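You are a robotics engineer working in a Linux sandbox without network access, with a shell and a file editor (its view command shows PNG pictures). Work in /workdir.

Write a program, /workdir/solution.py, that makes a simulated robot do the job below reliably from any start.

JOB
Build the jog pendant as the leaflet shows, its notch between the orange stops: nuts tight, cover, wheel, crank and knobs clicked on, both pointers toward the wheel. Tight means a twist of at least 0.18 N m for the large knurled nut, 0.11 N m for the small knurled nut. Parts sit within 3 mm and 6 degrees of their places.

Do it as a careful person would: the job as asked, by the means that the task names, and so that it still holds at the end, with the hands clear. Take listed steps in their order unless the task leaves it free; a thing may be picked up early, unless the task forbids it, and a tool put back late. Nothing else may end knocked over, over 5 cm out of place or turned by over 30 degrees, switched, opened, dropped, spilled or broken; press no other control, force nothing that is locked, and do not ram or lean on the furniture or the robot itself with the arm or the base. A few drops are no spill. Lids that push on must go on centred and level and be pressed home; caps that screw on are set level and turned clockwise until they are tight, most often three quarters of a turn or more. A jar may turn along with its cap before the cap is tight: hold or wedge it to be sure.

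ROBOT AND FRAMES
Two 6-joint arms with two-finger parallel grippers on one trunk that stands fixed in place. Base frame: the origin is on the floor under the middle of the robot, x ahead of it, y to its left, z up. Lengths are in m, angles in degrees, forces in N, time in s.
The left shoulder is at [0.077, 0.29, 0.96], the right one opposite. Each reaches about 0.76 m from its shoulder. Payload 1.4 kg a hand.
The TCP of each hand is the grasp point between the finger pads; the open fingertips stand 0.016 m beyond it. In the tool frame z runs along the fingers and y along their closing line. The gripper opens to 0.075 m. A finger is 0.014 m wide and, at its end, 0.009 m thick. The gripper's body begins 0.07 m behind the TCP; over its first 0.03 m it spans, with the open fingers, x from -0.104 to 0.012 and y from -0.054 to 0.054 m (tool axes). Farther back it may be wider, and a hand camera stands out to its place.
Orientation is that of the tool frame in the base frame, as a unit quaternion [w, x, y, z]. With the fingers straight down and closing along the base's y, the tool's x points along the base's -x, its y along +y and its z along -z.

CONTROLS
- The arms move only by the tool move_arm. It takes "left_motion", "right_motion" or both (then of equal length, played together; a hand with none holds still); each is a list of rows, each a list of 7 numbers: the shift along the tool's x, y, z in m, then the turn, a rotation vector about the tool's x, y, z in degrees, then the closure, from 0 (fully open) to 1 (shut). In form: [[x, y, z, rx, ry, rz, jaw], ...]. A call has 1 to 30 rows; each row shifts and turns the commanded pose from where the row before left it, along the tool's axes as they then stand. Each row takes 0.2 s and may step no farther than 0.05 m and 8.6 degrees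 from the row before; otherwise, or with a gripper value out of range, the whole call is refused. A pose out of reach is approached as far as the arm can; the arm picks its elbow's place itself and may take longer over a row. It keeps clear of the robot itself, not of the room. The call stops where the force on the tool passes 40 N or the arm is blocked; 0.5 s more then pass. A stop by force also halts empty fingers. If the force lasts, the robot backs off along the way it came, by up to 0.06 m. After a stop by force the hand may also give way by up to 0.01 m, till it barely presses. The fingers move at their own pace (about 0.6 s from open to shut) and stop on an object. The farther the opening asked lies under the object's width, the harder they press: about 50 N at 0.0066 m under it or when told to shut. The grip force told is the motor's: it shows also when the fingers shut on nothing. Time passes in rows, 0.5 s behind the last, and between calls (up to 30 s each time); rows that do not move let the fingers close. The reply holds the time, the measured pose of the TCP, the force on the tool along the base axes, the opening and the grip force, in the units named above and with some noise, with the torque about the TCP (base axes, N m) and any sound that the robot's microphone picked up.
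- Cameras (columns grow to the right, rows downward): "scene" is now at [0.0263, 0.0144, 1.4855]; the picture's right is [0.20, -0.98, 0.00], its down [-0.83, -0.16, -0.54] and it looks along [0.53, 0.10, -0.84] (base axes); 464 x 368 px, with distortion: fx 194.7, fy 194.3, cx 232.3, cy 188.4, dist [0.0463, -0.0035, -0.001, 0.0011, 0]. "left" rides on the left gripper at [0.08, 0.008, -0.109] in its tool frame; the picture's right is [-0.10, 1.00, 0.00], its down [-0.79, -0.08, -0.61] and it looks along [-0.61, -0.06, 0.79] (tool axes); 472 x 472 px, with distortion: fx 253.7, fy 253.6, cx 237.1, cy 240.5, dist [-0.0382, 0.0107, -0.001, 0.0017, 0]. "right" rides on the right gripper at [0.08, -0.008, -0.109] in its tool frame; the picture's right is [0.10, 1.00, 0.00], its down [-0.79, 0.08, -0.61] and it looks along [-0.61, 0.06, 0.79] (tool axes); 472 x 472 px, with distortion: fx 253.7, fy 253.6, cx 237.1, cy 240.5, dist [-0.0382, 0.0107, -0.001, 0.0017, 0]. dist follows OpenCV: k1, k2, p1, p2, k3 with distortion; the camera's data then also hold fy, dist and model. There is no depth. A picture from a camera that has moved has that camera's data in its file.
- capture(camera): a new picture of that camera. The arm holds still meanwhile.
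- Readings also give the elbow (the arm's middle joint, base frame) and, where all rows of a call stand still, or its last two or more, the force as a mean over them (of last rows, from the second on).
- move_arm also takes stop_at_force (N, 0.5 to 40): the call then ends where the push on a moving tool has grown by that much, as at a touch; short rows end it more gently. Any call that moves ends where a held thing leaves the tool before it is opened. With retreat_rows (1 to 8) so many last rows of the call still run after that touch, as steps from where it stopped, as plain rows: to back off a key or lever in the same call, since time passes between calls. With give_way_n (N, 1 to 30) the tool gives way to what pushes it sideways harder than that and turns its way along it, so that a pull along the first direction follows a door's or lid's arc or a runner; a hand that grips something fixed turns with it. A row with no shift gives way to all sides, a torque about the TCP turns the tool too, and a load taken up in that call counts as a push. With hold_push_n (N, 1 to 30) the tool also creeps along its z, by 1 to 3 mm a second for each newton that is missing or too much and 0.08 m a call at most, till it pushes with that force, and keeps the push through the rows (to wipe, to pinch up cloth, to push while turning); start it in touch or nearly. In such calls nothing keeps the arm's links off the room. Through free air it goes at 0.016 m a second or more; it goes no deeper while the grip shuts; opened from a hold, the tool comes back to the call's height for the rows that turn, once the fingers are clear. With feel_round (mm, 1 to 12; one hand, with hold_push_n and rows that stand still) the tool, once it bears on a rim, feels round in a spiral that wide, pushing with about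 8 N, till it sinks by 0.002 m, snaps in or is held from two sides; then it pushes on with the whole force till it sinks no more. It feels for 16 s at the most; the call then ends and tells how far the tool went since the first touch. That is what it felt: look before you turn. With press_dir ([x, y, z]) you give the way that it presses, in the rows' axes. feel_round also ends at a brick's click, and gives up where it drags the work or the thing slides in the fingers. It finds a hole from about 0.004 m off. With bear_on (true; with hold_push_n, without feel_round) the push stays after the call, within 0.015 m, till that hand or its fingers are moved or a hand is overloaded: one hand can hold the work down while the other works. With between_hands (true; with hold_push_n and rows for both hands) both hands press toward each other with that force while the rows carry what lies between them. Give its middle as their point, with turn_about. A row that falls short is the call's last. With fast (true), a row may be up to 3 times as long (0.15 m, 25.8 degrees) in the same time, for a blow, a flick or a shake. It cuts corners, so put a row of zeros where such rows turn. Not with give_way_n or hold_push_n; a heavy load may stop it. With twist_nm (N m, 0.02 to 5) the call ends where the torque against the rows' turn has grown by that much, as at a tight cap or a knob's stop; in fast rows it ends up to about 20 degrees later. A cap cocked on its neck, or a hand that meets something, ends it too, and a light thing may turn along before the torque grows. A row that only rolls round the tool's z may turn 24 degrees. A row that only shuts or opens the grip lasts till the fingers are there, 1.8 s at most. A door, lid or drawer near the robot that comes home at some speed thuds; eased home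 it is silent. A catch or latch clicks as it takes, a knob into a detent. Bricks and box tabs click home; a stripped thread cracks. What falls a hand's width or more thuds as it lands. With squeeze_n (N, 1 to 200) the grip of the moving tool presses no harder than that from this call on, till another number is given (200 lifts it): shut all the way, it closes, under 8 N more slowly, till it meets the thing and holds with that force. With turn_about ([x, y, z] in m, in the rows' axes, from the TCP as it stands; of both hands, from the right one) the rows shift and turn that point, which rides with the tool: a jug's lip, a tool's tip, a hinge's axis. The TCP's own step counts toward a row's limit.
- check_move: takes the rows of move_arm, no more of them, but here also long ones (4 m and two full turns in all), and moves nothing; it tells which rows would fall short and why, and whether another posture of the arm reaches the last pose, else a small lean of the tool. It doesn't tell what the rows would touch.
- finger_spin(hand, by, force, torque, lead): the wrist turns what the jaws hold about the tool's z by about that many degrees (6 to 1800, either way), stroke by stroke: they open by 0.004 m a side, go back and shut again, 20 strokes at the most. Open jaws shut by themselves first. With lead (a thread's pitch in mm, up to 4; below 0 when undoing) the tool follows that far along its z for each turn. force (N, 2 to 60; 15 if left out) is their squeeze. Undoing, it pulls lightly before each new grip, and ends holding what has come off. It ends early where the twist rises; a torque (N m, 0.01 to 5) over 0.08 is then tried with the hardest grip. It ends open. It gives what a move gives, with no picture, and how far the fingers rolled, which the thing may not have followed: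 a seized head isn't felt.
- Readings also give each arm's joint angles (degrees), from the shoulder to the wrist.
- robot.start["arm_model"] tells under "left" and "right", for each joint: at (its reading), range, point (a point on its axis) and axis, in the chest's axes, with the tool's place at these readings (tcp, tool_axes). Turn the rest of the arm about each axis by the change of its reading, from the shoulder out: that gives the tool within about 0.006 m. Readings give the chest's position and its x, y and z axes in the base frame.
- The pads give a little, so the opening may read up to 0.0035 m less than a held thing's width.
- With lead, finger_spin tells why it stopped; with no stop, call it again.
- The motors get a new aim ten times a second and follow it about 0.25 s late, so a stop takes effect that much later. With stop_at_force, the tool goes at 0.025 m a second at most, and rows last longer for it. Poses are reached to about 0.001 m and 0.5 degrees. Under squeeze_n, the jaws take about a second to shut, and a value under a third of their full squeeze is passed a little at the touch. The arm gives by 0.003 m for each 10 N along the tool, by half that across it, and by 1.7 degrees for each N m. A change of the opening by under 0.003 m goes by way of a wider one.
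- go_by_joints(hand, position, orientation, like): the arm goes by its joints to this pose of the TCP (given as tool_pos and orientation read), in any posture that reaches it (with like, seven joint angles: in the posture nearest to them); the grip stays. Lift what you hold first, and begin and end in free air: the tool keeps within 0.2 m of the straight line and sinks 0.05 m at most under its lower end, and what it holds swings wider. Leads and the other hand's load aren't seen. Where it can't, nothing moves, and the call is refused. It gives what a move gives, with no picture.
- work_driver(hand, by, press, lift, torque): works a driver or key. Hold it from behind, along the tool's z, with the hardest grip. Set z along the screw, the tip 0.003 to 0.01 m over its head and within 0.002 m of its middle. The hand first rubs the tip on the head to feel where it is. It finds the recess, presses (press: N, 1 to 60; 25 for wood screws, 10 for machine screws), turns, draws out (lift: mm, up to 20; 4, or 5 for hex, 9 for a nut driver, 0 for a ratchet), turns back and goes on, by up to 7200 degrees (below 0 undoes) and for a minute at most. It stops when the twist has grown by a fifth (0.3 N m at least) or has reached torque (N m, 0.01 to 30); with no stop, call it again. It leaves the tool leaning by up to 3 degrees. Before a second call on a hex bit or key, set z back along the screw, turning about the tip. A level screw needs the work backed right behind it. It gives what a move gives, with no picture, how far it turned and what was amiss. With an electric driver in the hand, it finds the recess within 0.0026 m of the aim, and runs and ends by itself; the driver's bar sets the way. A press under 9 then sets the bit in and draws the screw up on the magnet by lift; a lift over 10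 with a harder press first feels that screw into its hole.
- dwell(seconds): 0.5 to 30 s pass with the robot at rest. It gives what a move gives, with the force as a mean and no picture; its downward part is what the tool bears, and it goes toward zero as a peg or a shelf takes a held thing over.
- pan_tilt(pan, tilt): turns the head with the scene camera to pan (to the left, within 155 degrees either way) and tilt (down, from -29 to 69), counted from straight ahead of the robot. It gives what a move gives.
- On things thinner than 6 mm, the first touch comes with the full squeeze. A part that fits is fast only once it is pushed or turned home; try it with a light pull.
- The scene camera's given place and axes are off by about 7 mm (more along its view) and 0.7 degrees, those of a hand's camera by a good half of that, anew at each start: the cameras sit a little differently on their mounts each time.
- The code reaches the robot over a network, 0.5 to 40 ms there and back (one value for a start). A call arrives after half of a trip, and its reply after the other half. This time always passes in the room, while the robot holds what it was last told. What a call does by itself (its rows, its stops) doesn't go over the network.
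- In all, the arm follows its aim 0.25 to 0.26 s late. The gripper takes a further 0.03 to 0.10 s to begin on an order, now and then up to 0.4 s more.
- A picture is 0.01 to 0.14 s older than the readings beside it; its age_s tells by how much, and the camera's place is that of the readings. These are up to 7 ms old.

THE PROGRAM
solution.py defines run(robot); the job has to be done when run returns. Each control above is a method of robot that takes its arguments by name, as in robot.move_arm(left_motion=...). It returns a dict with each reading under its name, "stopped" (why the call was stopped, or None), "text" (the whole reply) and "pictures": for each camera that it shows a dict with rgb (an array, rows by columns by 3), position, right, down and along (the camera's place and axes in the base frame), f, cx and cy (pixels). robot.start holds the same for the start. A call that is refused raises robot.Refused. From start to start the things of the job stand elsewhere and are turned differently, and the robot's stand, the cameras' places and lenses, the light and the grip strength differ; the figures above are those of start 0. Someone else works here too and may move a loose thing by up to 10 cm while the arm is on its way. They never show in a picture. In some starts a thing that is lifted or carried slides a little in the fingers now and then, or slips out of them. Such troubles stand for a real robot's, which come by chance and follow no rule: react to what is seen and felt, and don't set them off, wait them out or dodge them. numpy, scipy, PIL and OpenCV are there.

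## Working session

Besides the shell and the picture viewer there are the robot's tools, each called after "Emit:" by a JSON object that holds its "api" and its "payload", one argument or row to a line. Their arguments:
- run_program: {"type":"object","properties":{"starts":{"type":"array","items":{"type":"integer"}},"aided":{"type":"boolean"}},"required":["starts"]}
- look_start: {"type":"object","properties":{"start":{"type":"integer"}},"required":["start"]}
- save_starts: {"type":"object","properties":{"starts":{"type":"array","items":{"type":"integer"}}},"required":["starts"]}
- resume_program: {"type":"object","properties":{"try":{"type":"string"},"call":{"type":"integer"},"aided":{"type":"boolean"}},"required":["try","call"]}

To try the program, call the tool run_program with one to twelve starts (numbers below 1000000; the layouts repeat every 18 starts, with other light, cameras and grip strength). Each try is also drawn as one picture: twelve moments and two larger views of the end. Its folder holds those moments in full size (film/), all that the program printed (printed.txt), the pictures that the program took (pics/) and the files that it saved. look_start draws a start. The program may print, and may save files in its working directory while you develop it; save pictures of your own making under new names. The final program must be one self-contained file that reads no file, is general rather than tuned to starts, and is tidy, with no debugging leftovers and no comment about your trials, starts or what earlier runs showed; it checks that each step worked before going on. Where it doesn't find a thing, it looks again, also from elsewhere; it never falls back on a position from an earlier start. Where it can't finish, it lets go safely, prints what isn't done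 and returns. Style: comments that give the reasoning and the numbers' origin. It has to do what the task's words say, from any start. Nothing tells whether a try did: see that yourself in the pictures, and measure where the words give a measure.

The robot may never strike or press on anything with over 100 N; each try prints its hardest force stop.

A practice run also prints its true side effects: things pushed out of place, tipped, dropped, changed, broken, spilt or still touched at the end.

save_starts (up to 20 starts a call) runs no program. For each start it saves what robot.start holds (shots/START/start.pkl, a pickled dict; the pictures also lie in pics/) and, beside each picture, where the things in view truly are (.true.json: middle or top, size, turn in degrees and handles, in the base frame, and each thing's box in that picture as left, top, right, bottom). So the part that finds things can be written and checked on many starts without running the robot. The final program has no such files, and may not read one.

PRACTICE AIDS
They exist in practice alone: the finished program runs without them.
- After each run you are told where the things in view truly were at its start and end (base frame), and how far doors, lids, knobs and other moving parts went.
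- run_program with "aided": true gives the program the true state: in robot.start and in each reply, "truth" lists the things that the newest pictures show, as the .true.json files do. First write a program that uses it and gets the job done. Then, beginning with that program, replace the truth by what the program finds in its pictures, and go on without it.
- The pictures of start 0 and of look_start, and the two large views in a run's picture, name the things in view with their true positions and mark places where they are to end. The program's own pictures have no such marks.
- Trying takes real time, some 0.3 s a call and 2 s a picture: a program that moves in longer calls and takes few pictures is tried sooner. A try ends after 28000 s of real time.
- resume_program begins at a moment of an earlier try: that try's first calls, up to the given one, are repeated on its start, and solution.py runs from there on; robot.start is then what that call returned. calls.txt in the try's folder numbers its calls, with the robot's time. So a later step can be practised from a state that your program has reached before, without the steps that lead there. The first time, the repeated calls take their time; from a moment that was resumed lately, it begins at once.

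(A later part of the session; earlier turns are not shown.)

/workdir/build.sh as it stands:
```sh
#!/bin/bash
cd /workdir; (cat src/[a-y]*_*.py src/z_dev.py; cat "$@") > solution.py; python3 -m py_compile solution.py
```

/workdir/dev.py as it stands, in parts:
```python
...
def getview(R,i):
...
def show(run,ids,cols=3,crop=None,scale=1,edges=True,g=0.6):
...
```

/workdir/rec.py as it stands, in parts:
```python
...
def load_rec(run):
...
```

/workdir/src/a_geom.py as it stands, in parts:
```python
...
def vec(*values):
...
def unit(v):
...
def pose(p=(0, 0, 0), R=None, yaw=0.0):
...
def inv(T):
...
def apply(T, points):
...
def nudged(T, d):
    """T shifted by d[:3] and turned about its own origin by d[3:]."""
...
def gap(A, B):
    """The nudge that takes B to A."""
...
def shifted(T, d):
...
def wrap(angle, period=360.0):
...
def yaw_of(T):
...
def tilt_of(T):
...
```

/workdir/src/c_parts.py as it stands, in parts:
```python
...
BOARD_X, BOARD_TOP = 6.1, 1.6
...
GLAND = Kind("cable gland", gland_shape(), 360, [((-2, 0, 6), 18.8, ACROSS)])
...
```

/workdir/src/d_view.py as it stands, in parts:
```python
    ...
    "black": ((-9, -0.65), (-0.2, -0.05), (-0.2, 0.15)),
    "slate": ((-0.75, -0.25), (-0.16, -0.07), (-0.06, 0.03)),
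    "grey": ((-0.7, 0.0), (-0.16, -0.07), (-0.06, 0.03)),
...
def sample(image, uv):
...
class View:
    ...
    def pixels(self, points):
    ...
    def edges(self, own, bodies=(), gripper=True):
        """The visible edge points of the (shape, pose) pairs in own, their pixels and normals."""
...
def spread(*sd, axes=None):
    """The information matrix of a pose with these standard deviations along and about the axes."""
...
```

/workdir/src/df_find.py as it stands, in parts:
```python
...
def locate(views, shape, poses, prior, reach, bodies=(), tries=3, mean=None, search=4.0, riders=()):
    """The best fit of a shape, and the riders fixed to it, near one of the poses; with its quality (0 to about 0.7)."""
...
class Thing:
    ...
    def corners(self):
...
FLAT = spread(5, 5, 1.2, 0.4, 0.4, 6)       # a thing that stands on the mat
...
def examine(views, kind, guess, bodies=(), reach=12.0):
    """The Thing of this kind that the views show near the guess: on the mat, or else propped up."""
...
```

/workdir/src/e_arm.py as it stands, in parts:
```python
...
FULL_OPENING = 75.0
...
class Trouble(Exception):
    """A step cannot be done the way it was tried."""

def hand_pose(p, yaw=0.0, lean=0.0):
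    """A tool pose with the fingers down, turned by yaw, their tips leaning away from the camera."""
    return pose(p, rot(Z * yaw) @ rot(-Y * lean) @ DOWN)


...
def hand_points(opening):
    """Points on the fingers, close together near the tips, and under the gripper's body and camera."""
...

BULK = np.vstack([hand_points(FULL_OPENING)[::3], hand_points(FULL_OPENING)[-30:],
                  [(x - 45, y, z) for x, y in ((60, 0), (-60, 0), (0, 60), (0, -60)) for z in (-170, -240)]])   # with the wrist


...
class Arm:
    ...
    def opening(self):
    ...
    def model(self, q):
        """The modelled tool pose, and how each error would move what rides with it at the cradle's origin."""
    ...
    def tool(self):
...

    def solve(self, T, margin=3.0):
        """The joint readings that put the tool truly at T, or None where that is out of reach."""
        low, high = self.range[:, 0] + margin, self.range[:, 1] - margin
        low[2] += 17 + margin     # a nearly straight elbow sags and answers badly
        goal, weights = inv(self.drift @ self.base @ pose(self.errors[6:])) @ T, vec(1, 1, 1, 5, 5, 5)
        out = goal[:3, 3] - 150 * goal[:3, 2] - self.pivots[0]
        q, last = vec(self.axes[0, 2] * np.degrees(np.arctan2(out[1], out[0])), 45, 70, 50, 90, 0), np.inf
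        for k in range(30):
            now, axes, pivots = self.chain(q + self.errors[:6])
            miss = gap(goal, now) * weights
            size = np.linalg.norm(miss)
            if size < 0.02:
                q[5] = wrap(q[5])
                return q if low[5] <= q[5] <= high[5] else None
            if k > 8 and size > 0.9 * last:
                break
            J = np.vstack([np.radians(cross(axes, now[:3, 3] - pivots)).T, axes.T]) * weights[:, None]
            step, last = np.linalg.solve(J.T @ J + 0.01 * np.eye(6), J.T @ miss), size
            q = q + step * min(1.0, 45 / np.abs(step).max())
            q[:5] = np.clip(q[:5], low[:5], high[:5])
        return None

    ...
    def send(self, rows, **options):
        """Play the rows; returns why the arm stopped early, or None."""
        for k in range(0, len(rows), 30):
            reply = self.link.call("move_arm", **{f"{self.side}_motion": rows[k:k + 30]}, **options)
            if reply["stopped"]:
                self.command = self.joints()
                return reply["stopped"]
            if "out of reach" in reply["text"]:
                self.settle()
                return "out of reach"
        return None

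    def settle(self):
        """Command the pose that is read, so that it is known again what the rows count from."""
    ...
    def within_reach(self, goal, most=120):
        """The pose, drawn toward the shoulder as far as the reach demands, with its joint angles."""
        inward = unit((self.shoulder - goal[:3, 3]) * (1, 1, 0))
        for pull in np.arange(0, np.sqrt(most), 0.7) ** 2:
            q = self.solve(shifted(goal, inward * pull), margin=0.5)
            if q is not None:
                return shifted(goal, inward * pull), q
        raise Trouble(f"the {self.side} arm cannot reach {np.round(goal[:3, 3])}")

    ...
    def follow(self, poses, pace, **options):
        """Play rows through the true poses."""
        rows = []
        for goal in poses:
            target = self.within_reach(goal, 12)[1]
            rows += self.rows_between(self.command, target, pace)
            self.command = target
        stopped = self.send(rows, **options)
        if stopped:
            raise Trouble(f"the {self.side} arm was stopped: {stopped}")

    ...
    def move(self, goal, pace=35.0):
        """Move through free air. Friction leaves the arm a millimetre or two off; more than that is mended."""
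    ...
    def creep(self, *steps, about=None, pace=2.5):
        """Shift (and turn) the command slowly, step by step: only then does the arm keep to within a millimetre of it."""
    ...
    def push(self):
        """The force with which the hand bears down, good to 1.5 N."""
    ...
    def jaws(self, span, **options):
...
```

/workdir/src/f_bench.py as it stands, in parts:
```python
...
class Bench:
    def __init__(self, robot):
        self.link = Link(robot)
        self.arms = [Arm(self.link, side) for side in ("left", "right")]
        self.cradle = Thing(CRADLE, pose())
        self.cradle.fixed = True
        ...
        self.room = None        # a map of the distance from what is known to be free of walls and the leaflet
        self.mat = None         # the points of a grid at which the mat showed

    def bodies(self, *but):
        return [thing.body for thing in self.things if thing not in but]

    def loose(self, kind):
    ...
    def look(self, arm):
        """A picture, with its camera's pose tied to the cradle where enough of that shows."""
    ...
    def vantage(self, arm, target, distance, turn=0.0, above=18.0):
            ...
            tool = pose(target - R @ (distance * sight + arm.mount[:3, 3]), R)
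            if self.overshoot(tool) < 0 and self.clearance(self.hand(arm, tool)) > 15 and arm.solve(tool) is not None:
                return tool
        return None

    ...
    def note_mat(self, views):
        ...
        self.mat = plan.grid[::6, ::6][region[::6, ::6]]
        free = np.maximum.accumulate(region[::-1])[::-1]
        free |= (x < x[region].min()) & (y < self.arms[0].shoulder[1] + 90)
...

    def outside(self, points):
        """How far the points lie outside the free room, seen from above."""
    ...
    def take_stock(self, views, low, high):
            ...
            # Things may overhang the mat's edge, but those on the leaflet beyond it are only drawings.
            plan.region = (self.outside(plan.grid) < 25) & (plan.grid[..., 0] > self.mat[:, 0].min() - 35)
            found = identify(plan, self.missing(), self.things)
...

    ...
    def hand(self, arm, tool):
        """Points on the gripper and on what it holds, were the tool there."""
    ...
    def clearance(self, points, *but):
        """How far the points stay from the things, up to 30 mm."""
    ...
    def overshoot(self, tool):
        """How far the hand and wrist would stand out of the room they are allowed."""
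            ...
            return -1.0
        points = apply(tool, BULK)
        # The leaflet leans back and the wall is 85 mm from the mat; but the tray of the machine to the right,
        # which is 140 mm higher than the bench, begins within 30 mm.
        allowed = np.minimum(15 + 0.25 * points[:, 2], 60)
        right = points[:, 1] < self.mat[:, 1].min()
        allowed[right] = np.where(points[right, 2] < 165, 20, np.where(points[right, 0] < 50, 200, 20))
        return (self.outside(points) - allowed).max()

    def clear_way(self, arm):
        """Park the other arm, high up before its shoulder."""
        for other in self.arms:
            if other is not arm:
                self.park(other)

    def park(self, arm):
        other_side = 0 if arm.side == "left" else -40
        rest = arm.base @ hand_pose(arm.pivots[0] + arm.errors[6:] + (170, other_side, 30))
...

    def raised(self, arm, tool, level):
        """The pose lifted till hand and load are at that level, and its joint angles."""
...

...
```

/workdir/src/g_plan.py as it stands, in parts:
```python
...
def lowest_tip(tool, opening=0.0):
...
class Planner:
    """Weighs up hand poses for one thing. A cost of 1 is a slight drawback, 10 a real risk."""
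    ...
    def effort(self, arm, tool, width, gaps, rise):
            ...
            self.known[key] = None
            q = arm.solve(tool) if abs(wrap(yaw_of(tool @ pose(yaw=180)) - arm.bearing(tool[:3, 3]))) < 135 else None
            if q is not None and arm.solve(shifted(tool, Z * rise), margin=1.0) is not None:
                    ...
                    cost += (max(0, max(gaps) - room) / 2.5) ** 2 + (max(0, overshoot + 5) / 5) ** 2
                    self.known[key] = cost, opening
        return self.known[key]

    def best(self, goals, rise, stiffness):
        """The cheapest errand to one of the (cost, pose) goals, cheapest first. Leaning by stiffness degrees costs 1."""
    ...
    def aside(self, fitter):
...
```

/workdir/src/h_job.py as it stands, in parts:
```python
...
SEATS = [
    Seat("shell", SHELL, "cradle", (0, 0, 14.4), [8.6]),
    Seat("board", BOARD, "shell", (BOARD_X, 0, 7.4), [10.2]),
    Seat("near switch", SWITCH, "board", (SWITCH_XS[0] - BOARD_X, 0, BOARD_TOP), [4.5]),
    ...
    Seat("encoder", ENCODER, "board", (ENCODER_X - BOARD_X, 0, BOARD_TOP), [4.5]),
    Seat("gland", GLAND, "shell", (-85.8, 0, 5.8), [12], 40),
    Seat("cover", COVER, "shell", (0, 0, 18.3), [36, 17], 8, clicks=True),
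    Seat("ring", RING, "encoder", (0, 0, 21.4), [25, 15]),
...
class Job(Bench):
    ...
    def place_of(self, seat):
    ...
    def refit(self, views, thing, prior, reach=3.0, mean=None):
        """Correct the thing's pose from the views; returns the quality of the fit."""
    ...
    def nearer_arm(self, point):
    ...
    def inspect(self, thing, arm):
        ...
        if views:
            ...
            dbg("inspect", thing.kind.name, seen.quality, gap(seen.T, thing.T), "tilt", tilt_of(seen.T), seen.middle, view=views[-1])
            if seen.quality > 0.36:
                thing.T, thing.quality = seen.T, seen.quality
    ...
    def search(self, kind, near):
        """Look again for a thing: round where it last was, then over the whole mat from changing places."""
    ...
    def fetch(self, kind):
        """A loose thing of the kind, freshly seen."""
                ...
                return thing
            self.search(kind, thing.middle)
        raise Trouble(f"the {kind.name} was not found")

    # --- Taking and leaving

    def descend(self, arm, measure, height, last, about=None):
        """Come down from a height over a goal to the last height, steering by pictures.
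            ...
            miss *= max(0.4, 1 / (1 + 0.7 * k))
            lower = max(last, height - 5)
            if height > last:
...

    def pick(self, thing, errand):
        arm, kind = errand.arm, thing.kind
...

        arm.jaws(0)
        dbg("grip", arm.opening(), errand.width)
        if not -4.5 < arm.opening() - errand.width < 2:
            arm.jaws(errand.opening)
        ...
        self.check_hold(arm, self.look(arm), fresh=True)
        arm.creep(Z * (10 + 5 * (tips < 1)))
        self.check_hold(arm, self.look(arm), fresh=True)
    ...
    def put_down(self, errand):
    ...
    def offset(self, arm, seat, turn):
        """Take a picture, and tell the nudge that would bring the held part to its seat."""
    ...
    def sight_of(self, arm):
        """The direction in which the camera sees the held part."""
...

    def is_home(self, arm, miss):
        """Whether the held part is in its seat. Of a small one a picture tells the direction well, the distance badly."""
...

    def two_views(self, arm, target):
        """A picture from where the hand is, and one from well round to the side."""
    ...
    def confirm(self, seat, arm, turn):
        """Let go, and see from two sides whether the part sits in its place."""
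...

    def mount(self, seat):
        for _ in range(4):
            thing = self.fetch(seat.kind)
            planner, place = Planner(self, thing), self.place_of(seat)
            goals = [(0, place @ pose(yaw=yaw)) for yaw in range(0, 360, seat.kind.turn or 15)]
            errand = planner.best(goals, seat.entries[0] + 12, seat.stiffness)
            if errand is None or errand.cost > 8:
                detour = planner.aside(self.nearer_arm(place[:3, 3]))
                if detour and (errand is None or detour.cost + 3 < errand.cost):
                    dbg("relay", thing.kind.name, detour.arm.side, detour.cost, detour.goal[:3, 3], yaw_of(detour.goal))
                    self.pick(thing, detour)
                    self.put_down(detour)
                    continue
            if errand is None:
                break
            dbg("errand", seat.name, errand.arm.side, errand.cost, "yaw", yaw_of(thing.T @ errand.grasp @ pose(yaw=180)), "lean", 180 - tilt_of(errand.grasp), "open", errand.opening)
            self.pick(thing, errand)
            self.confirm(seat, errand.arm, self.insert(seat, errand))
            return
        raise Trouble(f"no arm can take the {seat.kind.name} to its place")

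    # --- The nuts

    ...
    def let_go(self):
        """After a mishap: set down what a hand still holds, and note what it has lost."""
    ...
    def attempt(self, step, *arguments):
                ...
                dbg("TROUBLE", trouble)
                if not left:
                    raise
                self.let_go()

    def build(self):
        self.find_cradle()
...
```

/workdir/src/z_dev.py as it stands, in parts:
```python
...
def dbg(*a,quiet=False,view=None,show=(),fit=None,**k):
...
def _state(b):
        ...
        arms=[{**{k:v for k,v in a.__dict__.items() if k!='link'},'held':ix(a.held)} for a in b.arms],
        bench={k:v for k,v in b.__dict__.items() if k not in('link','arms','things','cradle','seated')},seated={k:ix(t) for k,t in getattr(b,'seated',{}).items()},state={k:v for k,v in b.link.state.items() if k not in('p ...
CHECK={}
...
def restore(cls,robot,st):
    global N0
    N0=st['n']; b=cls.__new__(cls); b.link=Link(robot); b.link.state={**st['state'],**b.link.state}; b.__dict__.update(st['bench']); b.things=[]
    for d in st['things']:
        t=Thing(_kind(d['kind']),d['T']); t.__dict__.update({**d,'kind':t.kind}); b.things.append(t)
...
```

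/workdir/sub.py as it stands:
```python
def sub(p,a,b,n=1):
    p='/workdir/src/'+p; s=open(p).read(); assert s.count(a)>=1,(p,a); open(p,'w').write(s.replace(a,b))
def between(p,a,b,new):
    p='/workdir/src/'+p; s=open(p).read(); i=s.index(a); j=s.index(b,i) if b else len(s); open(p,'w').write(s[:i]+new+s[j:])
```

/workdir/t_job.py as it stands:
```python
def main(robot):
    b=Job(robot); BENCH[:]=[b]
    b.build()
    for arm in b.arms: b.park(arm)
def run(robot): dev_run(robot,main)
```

View /workdir/v/a.png

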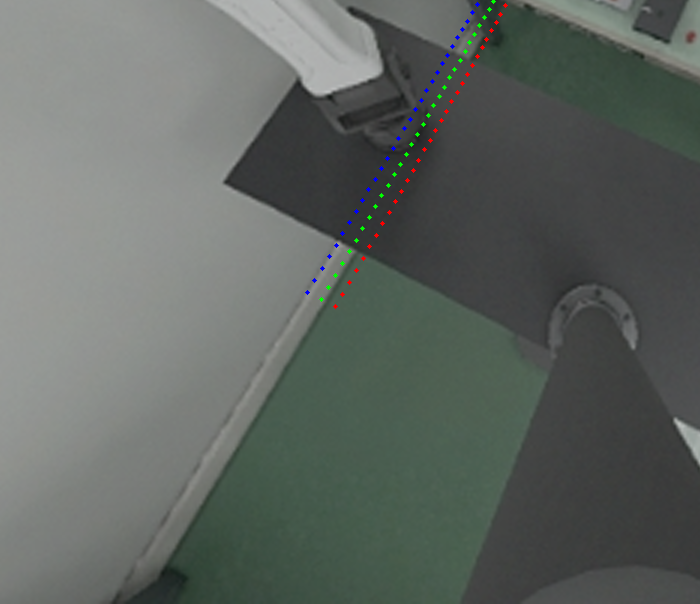

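```bash
cd /workdir; python3 - <<'E'
from sub import *
# --- arm: a wrist that is a few degrees short of the goal's turn is let off
sub('e_arm.py','''                q[5] = wrap(q[5])
                return q if low[5] <= q[5] <= high[5] else None''','''                roll = wrap(q[5])
                q[5] = np.clip(roll, low[5], high[5])
                return q if abs(roll - q[5]) <= leeway else None''')
sub('e_arm.py','''    def solve(self, T, margin=3.0):
        """The joint readings that put the tool truly at T, or None where that is out of reach."""''','''    def solve(self, T, margin=3.0, leeway=0.0):
        """The joint readings that put the tool truly at T (but for leeway in its roll), or None if out of reach."""''')
sub('e_arm.py','q = self.solve(shifted(goal, inward * pull), margin=0.5)','q = self.solve(shifted(goal, inward * pull), margin=0.5, leeway=8)')
sub('e_arm.py','''BULK = np.vstack([hand_points(FULL_OPENING)[::3], hand_points(FULL_OPENING)[-30:],
                  [(x - 45, y, z) for x, y in ((60, 0), (-60, 0), (0, 60), (0, -60)) for z in (-170, -240)]])   # with the wrist
''','''WRIST = vec(-45, 0, -166)     # where the last two joints' axes meet, by the arm's model
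BULK = np.vstack([hand_points(FULL_OPENING)[::3], hand_points(FULL_OPENING)[-30:],
                  [WRIST + (x, y, z) for x, y in ((60, 0), (-60, 0), (0, 60), (0, -60)) for z in (0, -75)]])
''')
# --- bench
sub('f_bench.py','''        self.mat = None         # the points of a grid at which the mat showed
''','''        self.mat = None         # the points of a grid at which the mat showed
        self.edges = None       # its lowest and highest x and y
        self.last_goal = None   # the arm that moved last, and where to
        self.shunned = []       # such pairs that led to trouble, each with a cost
''')
sub('f_bench.py','''        free = np.maximum.accumulate(region[::-1])[::-1]''','''        self.edges = plan.grid[region].min(axis=0), plan.grid[region].max(axis=0)
        free = np.maximum.accumulate(region[::-1])[::-1]''')
sub('f_bench.py','(plan.grid[..., 0] > self.mat[:, 0].min() - 35)','(plan.grid[..., 0] > self.edges[0][0] - 30)')
between('f_bench.py','        points = apply(tool, BULK)','    def clear_way(','''        points = apply(tool, BULK)
        # The leaflet leans back; but the tray of the machine to the right, which is 140 mm higher than
        # the bench, begins within 30 mm of the mat.
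        allowed = np.minimum(15 + 0.25 * points[:, 2], 60)
        right = points[:, 1] < self.edges[0][1]
        allowed[right] = np.where(points[right, 2] < 165, 20, np.where(points[right, 0] < 50, 200, 20))
        # The wall is 65 mm left of the mat, and the wrist's motors stand out by 85 mm toward it.
        wall = max(points[:, 1].max(), apply(tool, WRIST)[1] + 80) - (self.edges[1][1] + 45)
        return max((self.outside(points) - allowed).max(), wall)

    def misgivings(self, arm, tool):
        """The cost of working where, and as, this arm has met trouble before."""
        return sum(cost for other, T, cost in self.shunned if other is arm and
                   np.linalg.norm(gap(T, tool)[:2]) < 20 + cost and np.linalg.norm(gap(T, tool)[3:]) < 8 + cost / 2)

''')
sub('f_bench.py','''            if self.overshoot(tool) < 0 and self.clearance(self.hand(arm, tool)) > 15 and arm.solve(tool) is not None:
                return tool''','''            if self.overshoot(tool) < 0 and self.misgivings(arm, tool) < 10 and \\
                    self.clearance(self.hand(arm, tool)) > 15 and arm.solve(tool) is not None:
                return tool''')
between('f_bench.py','    def raised(self',None,'''    def raised(self, arm, tool, level, inward):
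        """The pose lifted till hand and load are at that level and drawn off the bench's sides, with its joint angles."""
        sideways = np.clip(tool[1, 3], inward - 360, 360 - inward) - tool[1, 3] if inward else 0
        return arm.within_reach(shifted(tool, vec(0, sideways, max(0.0, level - self.hand(arm, tool)[:, 2].min()))))

    def travel(self, arm, goal, alone=True):
        """Up, over and down to the goal, no higher than needed: what slips out then falls least."""
        if alone:
            self.clear_way(arm)
        start, options, self.last_goal = arm.tool(), [], (arm, goal)
        limit = max(0, self.overshoot(start), self.overshoot(goal)) + 5
        for level, inward in itertools.product((20, 35, 50, 70, 90, 120, 175), (0, 110)):
            ends, q = zip(*[self.raised(arm, T, level, inward) for T in (start, goal)])
            way = [pose(ends[0][:3, 3] + t * (ends[1] - ends[0])[:3, 3], arm.model(q[0] + t * (q[1] - q[0]))[0][:3, :3])
                   for t in np.linspace(0, 1, int(np.linalg.norm(gap(*ends)) / 12) + 2)]
            above = [self.raised(arm, T, level, 0)[0] for T in (start, goal)]
            way += [nudged(a, gap(b, a) * t) for a, b in zip(above, ends) for t in (0, 0.25, 0.5, 0.75) if inward]
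            fault = max(max(12 - self.clearance(self.hand(arm, T)), self.overshoot(T) - limit) for T in way)
            options.append((fault, [above[0], *ends, above[1], goal]))
            if fault < 0:
                break
        stops = min(options, key=lambda option: option[0])[1]
        for last, T in zip([start] + stops, stops):
            if np.linalg.norm(gap(T, last)) > 1:
                arm.move(T, pace=28.0 if arm.held else 40.0)
''')
sub('g_plan.py','''                    self.known[key] = cost, opening''','''                    self.known[key] = cost + self.bench.misgivings(arm, tool), opening''')
sub('g_plan.py','q = arm.solve(tool) if abs','q = arm.solve(tool, margin=4.0) if abs')
# --- job
sub('h_job.py','(BOARD_X, 0, 7.4), [10.2])','(BOARD_X + 0.3, 0, 7.3), [10.2])')
sub('h_job.py','(-85.8, 0, 5.8), [12], 40)','(-84.8, 0, 4.8), [13], 40)')
sub('h_job.py','(0, 0, 18.3), [36, 17], 8','(0, 0, 18), [36, 17], 8')
sub('h_job.py','(0, 0, 14.4), [8.6]','(0, 0, 14.3), [8.6]')
sub('h_job.py','if seen.quality > 0.36:','if seen.quality > 0.29:')
between('h_job.py','    def pick(self','        arm.jaws(0)\n','''    def touch_down(self, arm):
        """Lower the hand till it no longer follows, which leaves it bearing down with 2 to 4 N."""
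        for _ in range(5):
            before = arm.tool()[2, 3]
            arm.creep(-Z * 4)
            if before - arm.tool()[2, 3] < 1.6 and arm.push() > 1:
                return

    def pick(self, thing, errand):
        arm, kind = errand.arm, thing.kind
        flat = tilt_of(thing.T) < 3 and thing.T[2, 3] < 3.5
        arm.jaws(errand.opening, squeeze_n=200)

        def measure(touching=False):
            # A picture tells a thing's distance to only 2 mm; the height of the mat, where known, tells it better.
            view = self.look(arm)
            floor, doubt = (lowest_tip(arm.tool()), 0.7) if touching else (0, 1.2 if view.anchored else 3)
            mean = pose(np.r_[thing.T[:2, 3], floor], yaw=yaw_of(thing.T)) if flat else None
            prior = spread(4, 4, doubt, 0.6, 0.6, 4) if flat else spread(4, 4, 2, 2, 2, 3)
            quality = self.refit([view], thing, prior, 6, mean)
            if quality < 0.25:
                quality = self.refit([view], thing, spread(8, 8, 8, 2, 2, 4), 16)
            dbg("hover", quality, thing.T[:3, 3], view=view, quiet=True)
            if quality < 0.25:
                raise Trouble(f"the {kind.name} is no longer where it was")
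            return gap(thing.T @ errand.grasp, arm.tool())

        tips = lowest_tip(thing.T @ errand.grasp, errand.opening) - (thing.T[2, 3] if flat else 0)
        hover, thin = min(thing.corners[:, 2].max() - tips, 16) + 4, flat and tips < 1
        self.travel(arm, shifted(thing.T @ errand.grasp, Z * (hover + 8)))
        miss = self.descend(arm, measure, hover + 8, hover)
        if thin:
            arm.creep(-Z * (hover + 1 - miss[2]))
            self.touch_down(arm)
        else:
            arm.creep(-Z * (hover - 3 - miss[2]))
            for _ in range(3):
                miss = measure()
                if abs(miss[2]) < 1.2:
                    break
                arm.creep(miss * (0.4, 0.4, 1, 0, 0, 0))
        miss = measure(thin)
        dbg("down", miss, "tips", lowest_tip(arm.tool()), arm.push())
        if np.linalg.norm(miss[:2]) > 4.5:
            raise Trouble(f"the fingers are not round the {kind.name}")

''')
sub('h_job.py','-4.5 < arm.opening() - errand.width < 2:','-4.5 < arm.opening() - errand.width < 1.4:')
sub('h_job.py','arm.creep(Z * (10 + 5 * (tips < 1)))','arm.creep(Z * (10 + 7 * thin))')
sub('h_job.py','lower = max(last, height - 5)','lower = max(last, height - 5) if height > last + 8 else last')
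between('h_job.py','    def is_home(self','    def two_views(','''    def is_home(self, arm, seat, miss):
        """Whether the held part is in its seat. Of a small one a picture tells the direction well, the distance badly."""
        if arm.held.kind.radius > 40:
            return miss[2] > -1.5 and np.linalg.norm(miss[:2]) < 2
        sight = self.sight_of(arm)
        along = miss[:3] @ sight
        return along < max(3.2, 0.4 * seat.entries[-1]) and np.linalg.norm(miss[:3] - along * sight) < 1.9

    def press_home(self, arm, seat, measure, aim):
        """The part stands on something with 3 N. Coax it into its seat; returns whether it went."""
        heard, miss = self.heard, measure()
        dbg("standing", seat.name, miss, arm.push())
        if not seat.clicks and seat.entries[-1] > 6 and self.is_home(arm, seat, miss):
            return True
        if np.linalg.norm(miss[:2] + aim[:2]) > 3.5 and -miss[2] > seat.entries[-1] - 2:
            return False
        # On a chamfer, a harder push that leans toward the seat slides it in. A part that is nearer to the
        # camera than it seems would look just the same, so the push leans that way as well.
        pressed = np.r_[6 * unit(miss[:2] + aim[:2] + 0.6 * unit(self.sight_of(arm)[:2])), -14]
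        arm.creep(pressed)
        miss = measure()
        dbg("shoved", seat.name, miss, arm.push())
        while seat.clicks and len(self.link.sounds) == heard and arm.push() < 32 and pressed[2] > -75 \\
                and miss[2] > 2.5 - seat.entries[-1]:
            step = np.r_[-0.5 * pressed[:2], -10]
            arm.creep(step)
            pressed, miss = pressed + step, measure()
            dbg("pressed", seat.name, miss, arm.push())
        arm.creep(-pressed, pace=5)
        miss = measure()
        dbg("eased", seat.name, miss, arm.push())
        return len(self.link.sounds) > heard if seat.clicks else self.is_home(arm, seat, miss)

    def insert(self, seat, errand):
        """Take the held part to its seat and put it in, lifting it and aiming anew as long as it stands on the rim."""
        arm, turn = errand.arm, yaw_of(inv(self.place_of(seat)) @ errand.goal)
        entries, height = list(seat.entries), seat.entries[0] + 12

        def measure():
            return self.offset(arm, seat, turn)

        self.travel(arm, shifted(errand.goal, Z * height) @ inv(arm.hold))
        # What is least sure is how far the part is from the camera, so later tries aim farther and nearer.
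        for farther in (0, 0, 0, 1.2, -1.2, 2.4, -2.4, 0.6, -0.6, 3.6, -3.6):
            aim = np.r_[farther * unit(self.sight_of(arm)[:2]), 0, 0, 0, 0]
            entry, floor = entries[0], entries[1] + 3 if entries[1:] else -7
            miss = self.descend(arm, lambda: measure() + aim, height, entry + 3, arm.hold)
            self.heard = len(self.link.sounds)
            arm.creep(-Z * (7 - miss[2]), pace=1)
            arm.creep(-Z * (entry - 4 - floor))
            if entries[1:]:
                miss = measure()
                dbg("passing", seat.name, miss, arm.push())
                if -miss[2] < entry - 3:
                    entries, height = entries[1:], floor
                    continue
            elif self.press_home(arm, seat, measure, aim):
                return turn
            height = entry + 8
            arm.creep(Z * (height - floor))
        raise Trouble(f"the {seat.name} does not go into its place")

''')
between('h_job.py','    def mount(self','    # --- The nuts','''    def mount(self, seat):
        for relays in range(4):
            thing = self.fetch(seat.kind)
            planner, place = Planner(self, thing), self.place_of(seat)
            goals = [(0, place @ pose(yaw=yaw)) for yaw in range(0, 360, seat.kind.turn or 15)]
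            errand = planner.best(goals, seat.entries[0] + 12, seat.stiffness)
            if errand is None or errand.cost > 4 + 6 * relays:
                detour = planner.aside(self.nearer_arm(place[:3, 3]))
                if detour and (errand is None or detour.cost + 2 < errand.cost):
                    dbg("relay", thing.kind.name, detour.arm.side, detour.cost, errand and errand.cost, detour.goal[:3, 3], yaw_of(detour.goal))
                    self.pick(thing, detour)
                    self.put_down(detour)
                    continue
            if errand is None:
                break
            dbg("errand", seat.name, errand.arm.side, errand.cost, "yaw", yaw_of(thing.T @ errand.grasp @ pose(yaw=180)), "lean", 180 - tilt_of(errand.grasp), "open", errand.opening)
            self.pick(thing, errand)
            self.confirm(seat, errand.arm, self.insert(seat, errand))
            return
        raise Trouble(f"no arm can take the {seat.kind.name} to its place")

''')
sub('h_job.py','''                if not left:
                    raise
                self.let_go()''','''                if not left:
                    raise
                if self.last_goal:
                    self.shunned.append((*self.last_goal, 20 if isinstance(trouble, Bump) else 2))
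                self.let_go()''')
sub('e_arm.py','''def hand_pose(''','''class Bump(Trouble):
    """The arm met something in what was taken for free air."""


def hand_pose(''')
sub('e_arm.py','''        if stopped:
            raise Trouble(f"the {self.side} arm was stopped: {stopped}")''','''        if stopped:
            raise (Trouble if "left the tool" in stopped else Bump)(f"the {self.side} arm was stopped: {stopped}")''')
sub('e_arm.py','''                return "out of reach"
''','''                return "out of reach"
            if "leant on" in reply["text"] and not options:
                return "it leant on something"
''')
sub('z_dev.py',"'cradle','seated')","'cradle','seated','last_goal','shunned')")
sub('z_dev.py',"b.things=[]\n","b.things=[]; b.last_goal=None; b.shunned=[]\n")
E
grep -h "leant\|stopped" runs/022*/log.txt | sed 's/^ *[0-9]* *[0-9]*s *//; s/[0-9.]\+/N/g' | sort | uniq -c; ./build.sh t_job.py
python3 - <<'E'
from dev import *
R=load_rec('022_start16'); vs=[getview(R,i) for i in (149,148)]; k=[i for i,(n,T) in enumerate(vs[0].named) if n=='cable gland'][0]
t=examine(vs,GLAND,vs[0].things[k][1],vs[0].things[:k]+vs[0].things[k+1:],9); print(t.quality)
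for v in vs: print(examine([v],GLAND,vs[0].things[k][1],vs[0].things[:k]+vs[0].things[k+1:],9).quality)
show(R,[148,149],cols=2,crop=(150,20,330,200),scale=3)
E
```

```text
      1     raise Trouble(f"the {selfNside} arm was stopped: {stopped}")
      1 <run_path>NTrouble: the right arm was stopped: stopped in row N (right hand): the force on the tool passed its limit at N N (the readings are from after the stop); the commanded pose is now the measured one
      1 >> move_arm stopped in row N (left hand): the held thing left the tool; the commanded pose is now the measured one
      6 >> move_arm stopped in row N (right hand): the force on the tool passed its limit at N N (the readings are from after the stop); the commanded pose is now the measured one
      8 >> move_arm the left forearm leant on something, up to N N
      1 TROUBLE the left arm was stopped: stopped in row N (left hand): the held thing left the tool; the commanded pose is now the measured one
      6 TROUBLE the right arm was stopped: stopped in row N (right hand): the force on the tool passed its limit at N N (the readings are from after the stop); the commanded pose is now the measured one
0.30520309931398
0.17130505362701884
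0.49188107691406685
```

View /workdir/v/a.png

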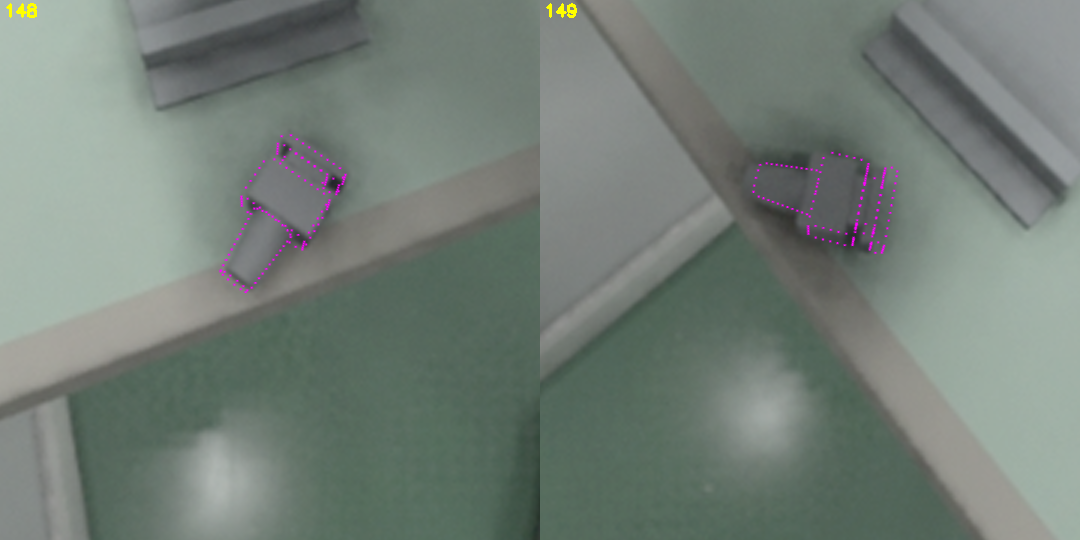

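```bash
cd /workdir; python3 - <<'E'
from dev import *
R=load_rec('022_start16'); vs=[getview(R,i) for i in (149,148)]; k=[i for i,(n,T) in enumerate(vs[0].named) if n=='cable gland'][0]
for v in vs:
    T=v.things[k][1]
    f=locate([v],GLAND.shape,[T],FLAT,9); print(f.support,f.quality,f.T[:3,3])
    pts=np.array([[(-90,150,0),(-100,260,0),(-60,300,0),apply(T,(0,0,12.8))]],float)
    print(sample(v.tone,v.pixels(pts)))
E
```

```text
0.5410888396559266 0.1711073138308886 [-123.47  220.01    0.3 ]
[[[-0.01  0.01 -0.  ]
  [-0.6   0.01  0.  ]
  [-0.36  0.02 -0.01]
  [-1.   -0.1  -0.  ]]]
0.5047022826319008 0.4883053702789694 [-120.84  217.14   -0.32]
[[[-0.66  0.01 -0.  ]
  [-0.01 -0.01  0.  ]
  [ 0.03 -0.   -0.  ]
  [-0.62 -0.12 -0.01]]]
```

```bash
cd /workdir; python3 - <<'E'
from sub import *
sub('d_view.py','"slate": ((-0.75, -0.25)','"slate": ((-0.95, -0.25)')
sub('h_job.py','''            self.search(kind, thing.middle)
''','''            self.search(kind, thing.middle)
            for found in self.loose(kind):
                if np.linalg.norm(found.middle - thing.middle) < 8:
                    return found
''')
E
./build.sh t_job.py
```

```text
(no output)
```

Emit:
{"api": "run_program", "payload": {
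  "starts": [5,13,16,3,1]
}}

```text
start 5: the program ran to its end; ended at 1195 s after 814 calls; force stops 3, the hardest at 40 N; side effects: jog switch1 is still touched; jog cover is still touched; jog collar0 is still touched; picture: runs/023_start5/film.png
truly, at the start (base frame, m): back shell middle [0.39, 0.247, 0.749], turned -100.0 degrees; circuit board middle [0.395, 0.4, 0.762], turned -133.0 degrees; round encoder middle [0.526, 0.483, 0.763], turned -7.0 degrees; rotary switch middle [0.524, 0.233, 0.76], turned 132.0 degrees; cable gland middle [0.547, 0.351, 0.747], turned -97.0 degrees; scale ring middle [0.563, -0.16, 0.743], turned -112.0 degrees; front cover middle [0.402, 0.019, 0.746], turned -88.0 degrees; large knurled nut middle [0.407, -0.092, 0.744], turned 103.0 degrees; hand wheel middle [0.48, -0.075, 0.747], turned 59.0 degrees; crank handle middle [0.528, 0.12, 0.753], turned 140.0 degrees; small knurled nut middle [0.405, -0.193, 0.744], turned -79.0 degrees; small knurled nut middle [0.481, -0.217, 0.744], turned 121.0 degrees; selector knob middle [0.513, 0.038, 0.748], turned -102.0 degrees; selector knob middle [0.576, 0.048, 0.748], turned -90.0 degrees; handwheel pendant middle [0.41, -0.618, 1.022], turned -94.0 degrees; assembly cradle middle [0.4, 0.13, 0.752], turned -90.0 degrees
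truly, at the end (base frame, m): back shell middle [0.401, 0.13, 0.763], turned -90.0 degrees; circuit board middle [0.407, 0.13, 0.77], turned -91.0 degrees; round encoder middle [0.447, 0.128, 0.786], turned 115.0 degrees; rotary switch middle [0.391, 0.132, 0.784], turned 89.0 degrees; rotary switch middle [0.357, 0.135, 0.785], turned 89.0 degrees; cable gland middle [0.312, 0.13, 0.765], turned -90.0 degrees; scale ring middle [0.446, 0.128, 0.791], turned -94.0 degrees; front cover middle [0.401, 0.131, 0.781], turned -95.0 degrees; large knurled nut middle [0.407, -0.092, 0.744], turned 103.0 degrees; hand wheel middle [0.48, -0.075, 0.747], turned 59.0 degrees; crank handle middle [0.528, 0.12, 0.753], turned 140.0 degrees; small knurled nut middle [0.357, 0.136, 0.791], turned -120.0 degrees; small knurled nut middle [0.481, -0.217, 0.744], turned 121.0 degrees; selector knob middle [0.513, 0.038, 0.748], turned -102.0 degrees; selector knob middle [0.576, 0.048, 0.748], turned -90.0 degrees; assembly cradle middle [0.4, 0.13, 0.752], turned -90.0 degrees
<run_path>.Trouble: the fingers did not get the near nut
real 1667 cpu 208

start 13: the program ran to its end; ended at 666 s after 457 calls; force stops 0; side effects: none; picture: runs/023_start13/film.png
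truly, at the start (base frame, m): back shell middle [0.404, 0.132, 0.749], turned -88.0 degrees; circuit board middle [0.346, 0.212, 0.763], turned -96.0 degrees; round encoder middle [0.454, 0.346, 0.763], turned 45.0 degrees; rotary switch middle [0.327, 0.306, 0.76], turned -71.0 degrees; rotary switch middle [0.525, 0.102, 0.76], turned -176.0 degrees; cable gland middle [0.467, 0.221, 0.747], turned 0.0 degrees; scale ring middle [0.537, -0.252, 0.743], turned 91.0 degrees; front cover middle [0.405, -0.097, 0.746], turned -86.0 degrees; large knurled nut middle [0.41, -0.164, 0.744], turned -94.0 degrees; hand wheel middle [0.472, -0.173, 0.747], turned -79.0 degrees; crank handle middle [0.39, -0.206, 0.753], turned 53.0 degrees; small knurled nut middle [0.38, -0.279, 0.744], turned -67.0 degrees; small knurled nut middle [0.439, -0.249, 0.744], turned -55.0 degrees; selector knob middle [0.542, 0.018, 0.748], turned -114.0 degrees; selector knob middle [0.567, -0.079, 0.748], turned -68.0 degrees; ring peg middle [0.335, -0.175, 0.748], turned -90.0 degrees
truly, at the end (base frame, m): back shell middle [0.4, 0.03, 0.763], turned -90.0 degrees; circuit board middle [0.435, 0.093, 0.77], turned 0.0 degrees; round encoder middle [0.454, 0.346, 0.763], turned 45.0 degrees; rotary switch middle [0.387, 0.105, 0.75], turned 9.0 degrees; rotary switch middle [0.348, -0.146, 0.75], turned 73.0 degrees; cable gland middle [0.467, 0.221, 0.747], turned 0.0 degrees; scale ring middle [0.537, -0.252, 0.743], turned 91.0 degrees; front cover middle [0.405, -0.097, 0.746], turned -86.0 degrees; large knurled nut middle [0.41, -0.164, 0.744], turned -94.0 degrees; hand wheel middle [0.472, -0.173, 0.747], turned -79.0 degrees; crank handle middle [0.39, -0.206, 0.753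], turned 53.0 degrees; small knurled nut middle [0.38, -0.279, 0.744], turned -67.0 degrees; small knurled nut middle [0.439, -0.249, 0.744], turned -55.0 degrees; selector knob middle [0.542, 0.018, 0.748], turned -114.0 degrees; selector knob middle [0.567, -0.079, 0.748], turned -68.0 degrees; crank block middle [0.33, -0.26, 0.747], turned -90.0 degrees
<run_path>.Bump: the right arm was stopped: out of reach
real 947 cpu 157

start 16: the program did not end by itself; ended at 93 s after 67 calls; force stops 0; side effects: none; picture: runs/023_start16/film.png
truly, at the start (base frame, m): back shell middle [0.407, 0.293, 0.749], turned -73.0 degrees; circuit board middle [0.392, 0.407, 0.763], turned 38.0 degrees; round encoder middle [0.547, 0.366, 0.763], turned -139.0 degrees; rotary switch middle [0.546, 0.508, 0.76], turned -21.0 degrees; cable gland middle [0.327, 0.4, 0.747], turned -143.0 degrees; scale ring middle [0.37, -0.175, 0.743], turned 32.0 degrees; front cover middle [0.417, 0.051, 0.746], turned -85.0 degrees; large knurled nut middle [0.442, -0.03, 0.744], turned -84.0 degrees; hand wheel middle [0.515, -0.034, 0.747], turned -85.0 degrees; crank handle middle [0.609, -0.092, 0.753], turned 75.0 degrees; small knurled nut middle [0.467, -0.145, 0.744], turned -74.0 degrees; small knurled nut middle [0.459, -0.082, 0.744], turned 120.0 degrees; selector knob middle [0.561, 0.044, 0.748], turned -111.0 degrees; step knob middle [0.402, -0.559, 1.001], turned to -0.0 degrees (shut 0.0, open -90.0); axis knob middle [0.431, -0.556, 1.03], turned to -0.0 degrees (shut 0.0, open -135.0); handwheel pendant middle [0.46, -0.568, 1.022], turned -94.0 degrees
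truly, at the end (base frame, m): back shell middle [0.407, 0.293, 0.749], turned -73.0 degrees; circuit board middle [0.392, 0.407, 0.763], turned 38.0 degrees; round encoder middle [0.547, 0.366, 0.763], turned -139.0 degrees; rotary switch middle [0.546, 0.508, 0.76], turned -21.0 degrees; rotary switch middle [0.578, 0.461, 0.76], turned -55.0 degrees; cable gland middle [0.327, 0.4, 0.747], turned -143.0 degrees; scale ring middle [0.37, -0.175, 0.743], turned 32.0 degrees; front cover middle [0.417, 0.051, 0.746], turned -85.0 degrees; large knurled nut middle [0.442, -0.03, 0.744], turned -84.0 degrees; hand wheel middle [0.515, -0.034, 0.747], turned -85.0 degrees; crank handle middle [0.609, -0.092, 0.753], turned 75.0 degrees; small knurled nut middle [0.467, -0.145, 0.744], turned -74.0 degrees; small knurled nut middle [0.459, -0.082, 0.744], turned 120.0 degrees; selector knob middle [0.562, 0.099, 0.748], turned -24.0 degrees; selector knob middle [0.561, 0.044, 0.748], turned -111.0 degrees; crank block middle [0.38, -0.11, 0.747], turned -90.0 degrees
truly, parts that move: step knob turns from 0 (shut) to -90 (open) degrees: -0 at the start, -0 to -0 on the way, -0 at the end; axis knob turns from 0 (shut) to -135 (open) degrees: -0 at the start, -0 to -0 on the way, -0 at the end

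start 3: the program ran to its end; ended at 2970 s after 2044 calls; force stops 0; side effects: none; picture: runs/023_start3/film.png
truly, at the start (base frame, m): back shell middle [0.511, 0.278, 0.749], turned -91.0 degrees; circuit board middle [0.446, 0.39, 0.765], turned -117.0 degrees; round encoder middle [0.667, 0.41, 0.763], turned -123.0 degrees; rotary switch middle [0.442, 0.53, 0.76], turned 92.0 degrees; rotary switch middle [0.584, 0.444, 0.76], turned -179.0 degrees; cable gland middle [0.583, 0.156, 0.747], turned -3.0 degrees; scale ring middle [0.354, -0.17, 0.743], turned 130.0 degrees; front cover middle [0.415, 0.084, 0.746], turned -90.0 degrees; large knurled nut middle [0.461, -0.061, 0.744], turned -79.0 degrees; hand wheel middle [0.533, -0.012, 0.747], turned -117.0 degrees; small knurled nut middle [0.428, -0.111, 0.744], turned -84.0 degrees; small knurled nut middle [0.532, -0.107, 0.744], turned 138.0 degrees; selector knob middle [0.536, 0.084, 0.748], turned -82.0 degrees; selector knob middle [0.577, 0.045, 0.748], turned -94.0 degrees; step knob middle [0.402, -0.559, 1.001], turned to -0.0 degrees (shut 0.0, open -90.0); axis knob middle [0.431, -0.556, 1.03], turned to -0.0 degrees (shut 0.0, open -135.0)
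truly, at the end (base frame, m): back shell middle [0.452, 0.181, 0.763], turned -86.0 degrees; circuit board middle [0.458, 0.182, 0.77], turned -85.0 degrees; round encoder middle [0.501, 0.204, 0.781], turned 172.0 degrees; rotary switch middle [0.442, 0.181, 0.783], turned -175.0 degrees; rotary switch middle [0.408, 0.178, 0.783], turned -175.0 degrees; cable gland middle [0.363, 0.175, 0.765], turned -86.0 degrees; scale ring middle [0.508, 0.276, 0.759], turned -179.0 degrees; front cover middle [0.474, 0.262, 0.754], turned -100.0 degrees; large knurled nut middle [0.492, 0.169, 0.774], turned 57.0 degrees; hand wheel middle [0.533, -0.012, 0.747], turned -117.0 degrees; small knurled nut middle [0.432, 0.272, 0.764], turned -101.0 degrees; small knurled nut middle [0.465, 0.267, 0.764], turned -129.0 degrees; selector knob middle [0.536, 0.084, 0.748], turned -82.0 degrees; selector knob middle [0.577, 0.045, 0.748], turned -94.0 degrees; crank block middle [0.38, -0.11, 0.747], turned -90.0 degrees; ring peg middle [0.385, -0.025, 0.748], turned -90.0 degrees
truly, parts that move: step knob turns from 0 (shut) to -90 (open) degrees: -0 at the start, -0 to -0 on the way, -0 at the end; axis knob turns from 0 (shut) to -135 (open) degrees: -0 at the start, -0 to -0 on the way, -0 at the end
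<run_path>.Trouble: the large nut was not found
real 3400 cpu 434

start 1: the program ran to its end; ended at 1275 s after 962 calls; force stops 1, the hardest at 40 N; side effects: jog cover is still touched; jog collar1 does not stay where it was left; jog cover does not stay where it was left; picture: runs/023_start1/film.png
truly, at the start (base frame, m): back shell middle [0.447, 0.16, 0.749], turned -92.0 degrees; circuit board middle [0.407, 0.379, 0.749], turned -96.0 degrees; round encoder middle [0.577, 0.355, 0.763], turned 45.0 degrees; rotary switch middle [0.516, 0.251, 0.76], turned -25.0 degrees; rotary switch middle [0.615, 0.25, 0.76], turned 113.0 degrees; cable gland middle [0.586, 0.181, 0.747], turned 9.0 degrees; scale ring middle [0.377, -0.298, 0.75], turned -162.0 degrees; front cover middle [0.419, -0.071, 0.746], turned -89.0 degrees; large knurled nut middle [0.534, -0.072, 0.744], turned 126.0 degrees; hand wheel middle [0.544, -0.162, 0.747], turned -93.0 degrees; crank handle middle [0.438, -0.229, 0.753], turned -153.0 degrees; small knurled nut middle [0.48, -0.251, 0.744], turned -54.0 degrees; small knurled nut middle [0.437, -0.143, 0.744], turned 173.0 degrees; selector knob middle [0.595, -0.041, 0.748], turned -173.0 degrees; selector knob middle [0.485, -0.147, 0.748], turned 54.0 degrees; assembly cradle middle [0.45, 0.03, 0.752], turned -90.0 degrees
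truly, at the end (base frame, m): back shell middle [0.45, 0.03, 0.763], turned -90.0 degrees; circuit board middle [0.457, 0.03, 0.77], turned -89.0 degrees; round encoder middle [0.497, 0.03, 0.786], turned 13.0 degrees; rotary switch middle [0.411, 0.033, 0.786], turned 1.0 degrees; rotary switch middle [0.441, 0.04, 0.774], turned 91.0 degrees; cable gland middle [0.361, 0.03, 0.765], turned -90.0 degrees; scale ring middle [0.499, 0.11, 0.743], turned 8.0 degrees; front cover middle [0.466, 0.047, 0.797], turned -104.0 degrees; large knurled nut middle [0.534, -0.072, 0.744], turned 126.0 degrees; hand wheel middle [0.544, -0.162, 0.747], turned -93.0 degrees; crank handle middle [0.438, -0.229, 0.753], turned -153.0 degrees; small knurled nut middle [0.48, -0.251, 0.744], turned -54.0 degrees; small knurled nut middle [0.423, 0.061, 0.802], turned 175.0 degrees; selector knob middle [0.595, -0.041, 0.748], turned -173.0 degrees; selector knob middle [0.485, -0.147, 0.748], turned 54.0 degrees; assembly cradle middle [0.45, 0.03, 0.752], turned -90.0 degrees
<run_path>.Trouble: the fingers did not get the near nut
real 1731 cpu 217
```

```bash
cd /workdir; ls runs/023_start16; tail -3 runs/023_start16/printed.txt; free -m | head -2; for s in 13 5; do echo == $s; ./ev 023_start$s; done
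```

```text
calls.txt
film
film.png
pics
printed.txt
solution.py
               total        used        free      shared  buff/cache   available
Mem:            3991         353        3628          13         238        3638
== 13
74 found cover 0.69 e nut 0.66 block 0.65 shell 0.65 g peg 0.64 board 0.63 l nut 0.63 knob 0.62 knob 0.61 crank 0.60 rin
79 errand shell left 0.12 yaw 2.31 lean 0 open 71.70
119 seated back shell 0.65 [0.4 0.3 0.4 0.9 0 -0.1] [0.4 0.3 14.7]  #54
123 errand board left 0.09 yaw -6.45 lean 0 open 37.80
162 seated circuit board 0.65 [-0.4 -0.2 -0.1 0.1 0 -0.1] [6.3 -0.1 21.5]  #72
166 errand near switch left 0.40 yaw -84.49 lean 0 open 33.80
218 seated rotary switch 0.60 [-0.9 0.9 0.6 1.4 1.4 -1.2] [-44.4 0.6 23.8]  #96
222 errand far switch left 0.10 yaw 17.63 lean 0 open 33.80
226 TROUBLE the rotary switch is no longer where it was
235 found witch 0.64 rest 0.55 | missing
239 errand far switch left 2.06 yaw 18.48 lean 20 open 33.80
252 left hand out of reach, approached as far as the arm can: row 1 (row 1: the arm would meet the robot's body; short b
252 TROUBLE go_by_joints was refused: it found no way there; nothing moved
259 errand far switch left 2.74 yaw -71.60 lean 20 open 33.80
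347 seated rotary switch 0.17 [0 0.0 0 0.0 0 0.0] [-9.8 0.5 23.2] [True, False] #149
347 TROUBLE the far switch does not sit in its place
358 found | missing rotary switch
363 found | missing rotary switch
369 found | missing rotary switch
395 found | missing rotary switch
421 found | missing rotary switch
446 found | missing rotary switch
447 right hand out of reach, approached as far as the arm can: row 3 (row 3: the arm would meet the robot's body; short 
448 TROUBLE the right arm was stopped: out of reach
451 right hand out of reach, approached as far as the arm can: row 2 (row 2: the arm would meet the robot's body; short 
452 TROUBLE the right arm was stopped: out of reach
455 right hand out of reach, approached as far as the arm can: row 2 (row 2: the arm would meet the robot's body; short 
456 TROUBLE the right arm was stopped: out of reach
== 5
65 found cover 0.67 e nut 0.66 block 0.66 shell 0.66 wheel 0.64 l nut 0.62 witch 0.60 knob 0.59 knob 0.59 g peg 0.59 cra
72 errand shell left 0.02 yaw -9.75 lean 0 open 71.70
107 seated back shell 0.67 [-0.3 0.3 0.3 0.8 0 0.0] [-0.3 0.3 14.6]  #47
111 errand board left 0.82 yaw -41.54 lean 0 open 37.80
155 seated circuit board 0.67 [0.5 0.1 -0.2 0.2 -0.1 -0.1] [6.6 0.1 21.4]  #68
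159 errand near switch left 0.13 yaw 41.61 lean 0 open 33.80
200 seated rotary switch 0.61 [-0.7 0 0.6 -0.3 0.9 -0.8] [-44.0 0 23.8]  #87
204 errand far switch left 0.53 yaw -4.65 lean 10 open 33.80
259 seated rotary switch 0.61 [-0.6 -0.1 0.4 0.4 1.1 0.9] [-9.7 -0.2 23.6]  #112
263 errand encoder left 4.14 yaw -90.23 lean 20 open 49
303 seated encoder 0.64 [0 -1.0 0.5 0.5 0.6 0] [46.7 -1.7 23.7]  #129
308 errand gland left 0.29 yaw -6.91 lean 10 open 32.80
370 seated cable gland 0.50 [0.4 -0.3 0 0.3 -4.7 0.5] [-83.9 -0.4 19.1]  #158
375 errand cover left 0.07 yaw 2.15 lean 0 open 71.80
416 heard: snap
426 seated front cover 0.61 [0.6 0.5 1.7 0.3 -0.6 -0.6] [0.4 -0.1 34.0]  #181
433 relay scale ring right 2.07 4.41 [20.0 -140.0 0] 30.00
478 errand ring left 0.29 yaw 0.08 lean 0 open 68.80
529 seated scale ring 0.68 [0.7 -0.2 1.3 -0.2 -0.8 0] [47.2 -1.1 45.9]  #220
536 errand near nut right 1.95 yaw 15.03 lean 10 open 36.30
555 TROUBLE the fingers did not get the small nut properly
562 errand near nut right 3.16 yaw 15.05 lean 20 open 36.30
596 seated small nut 0.66 [1.4 0.2 -4.3 -0.6 -4.4 0] [-43.3 0.2 48.4]  #243
610 heard: pop stopped in row 8 (left hand): the force on the tool passed its limit at 40 N 
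615 TROUBLE the fingers did not get the near nut
642 TROUBLE the fingers did not get the near nut
663 stopped in row 14 (left hand): the held thing left the tool
666 stopped in row 4 (left hand): the force on the tool passed its limit at 40 N 
680 TROUBLE the fingers did not get the near nut
702 heard: snap
708 heard: pop
710 TROUBLE the fingers did not get the near nut
738 TROUBLE the fingers did not get the near nut
758 stopped in row 4 (left hand): the force on the tool passed its limit at 40 N 
767 stopped in row 14 (left hand): the held thing left the tool
779 stopped in row 6 (left hand): the torque grew by the amount asked
814 TROUBLE the fingers did not get the near nut
```

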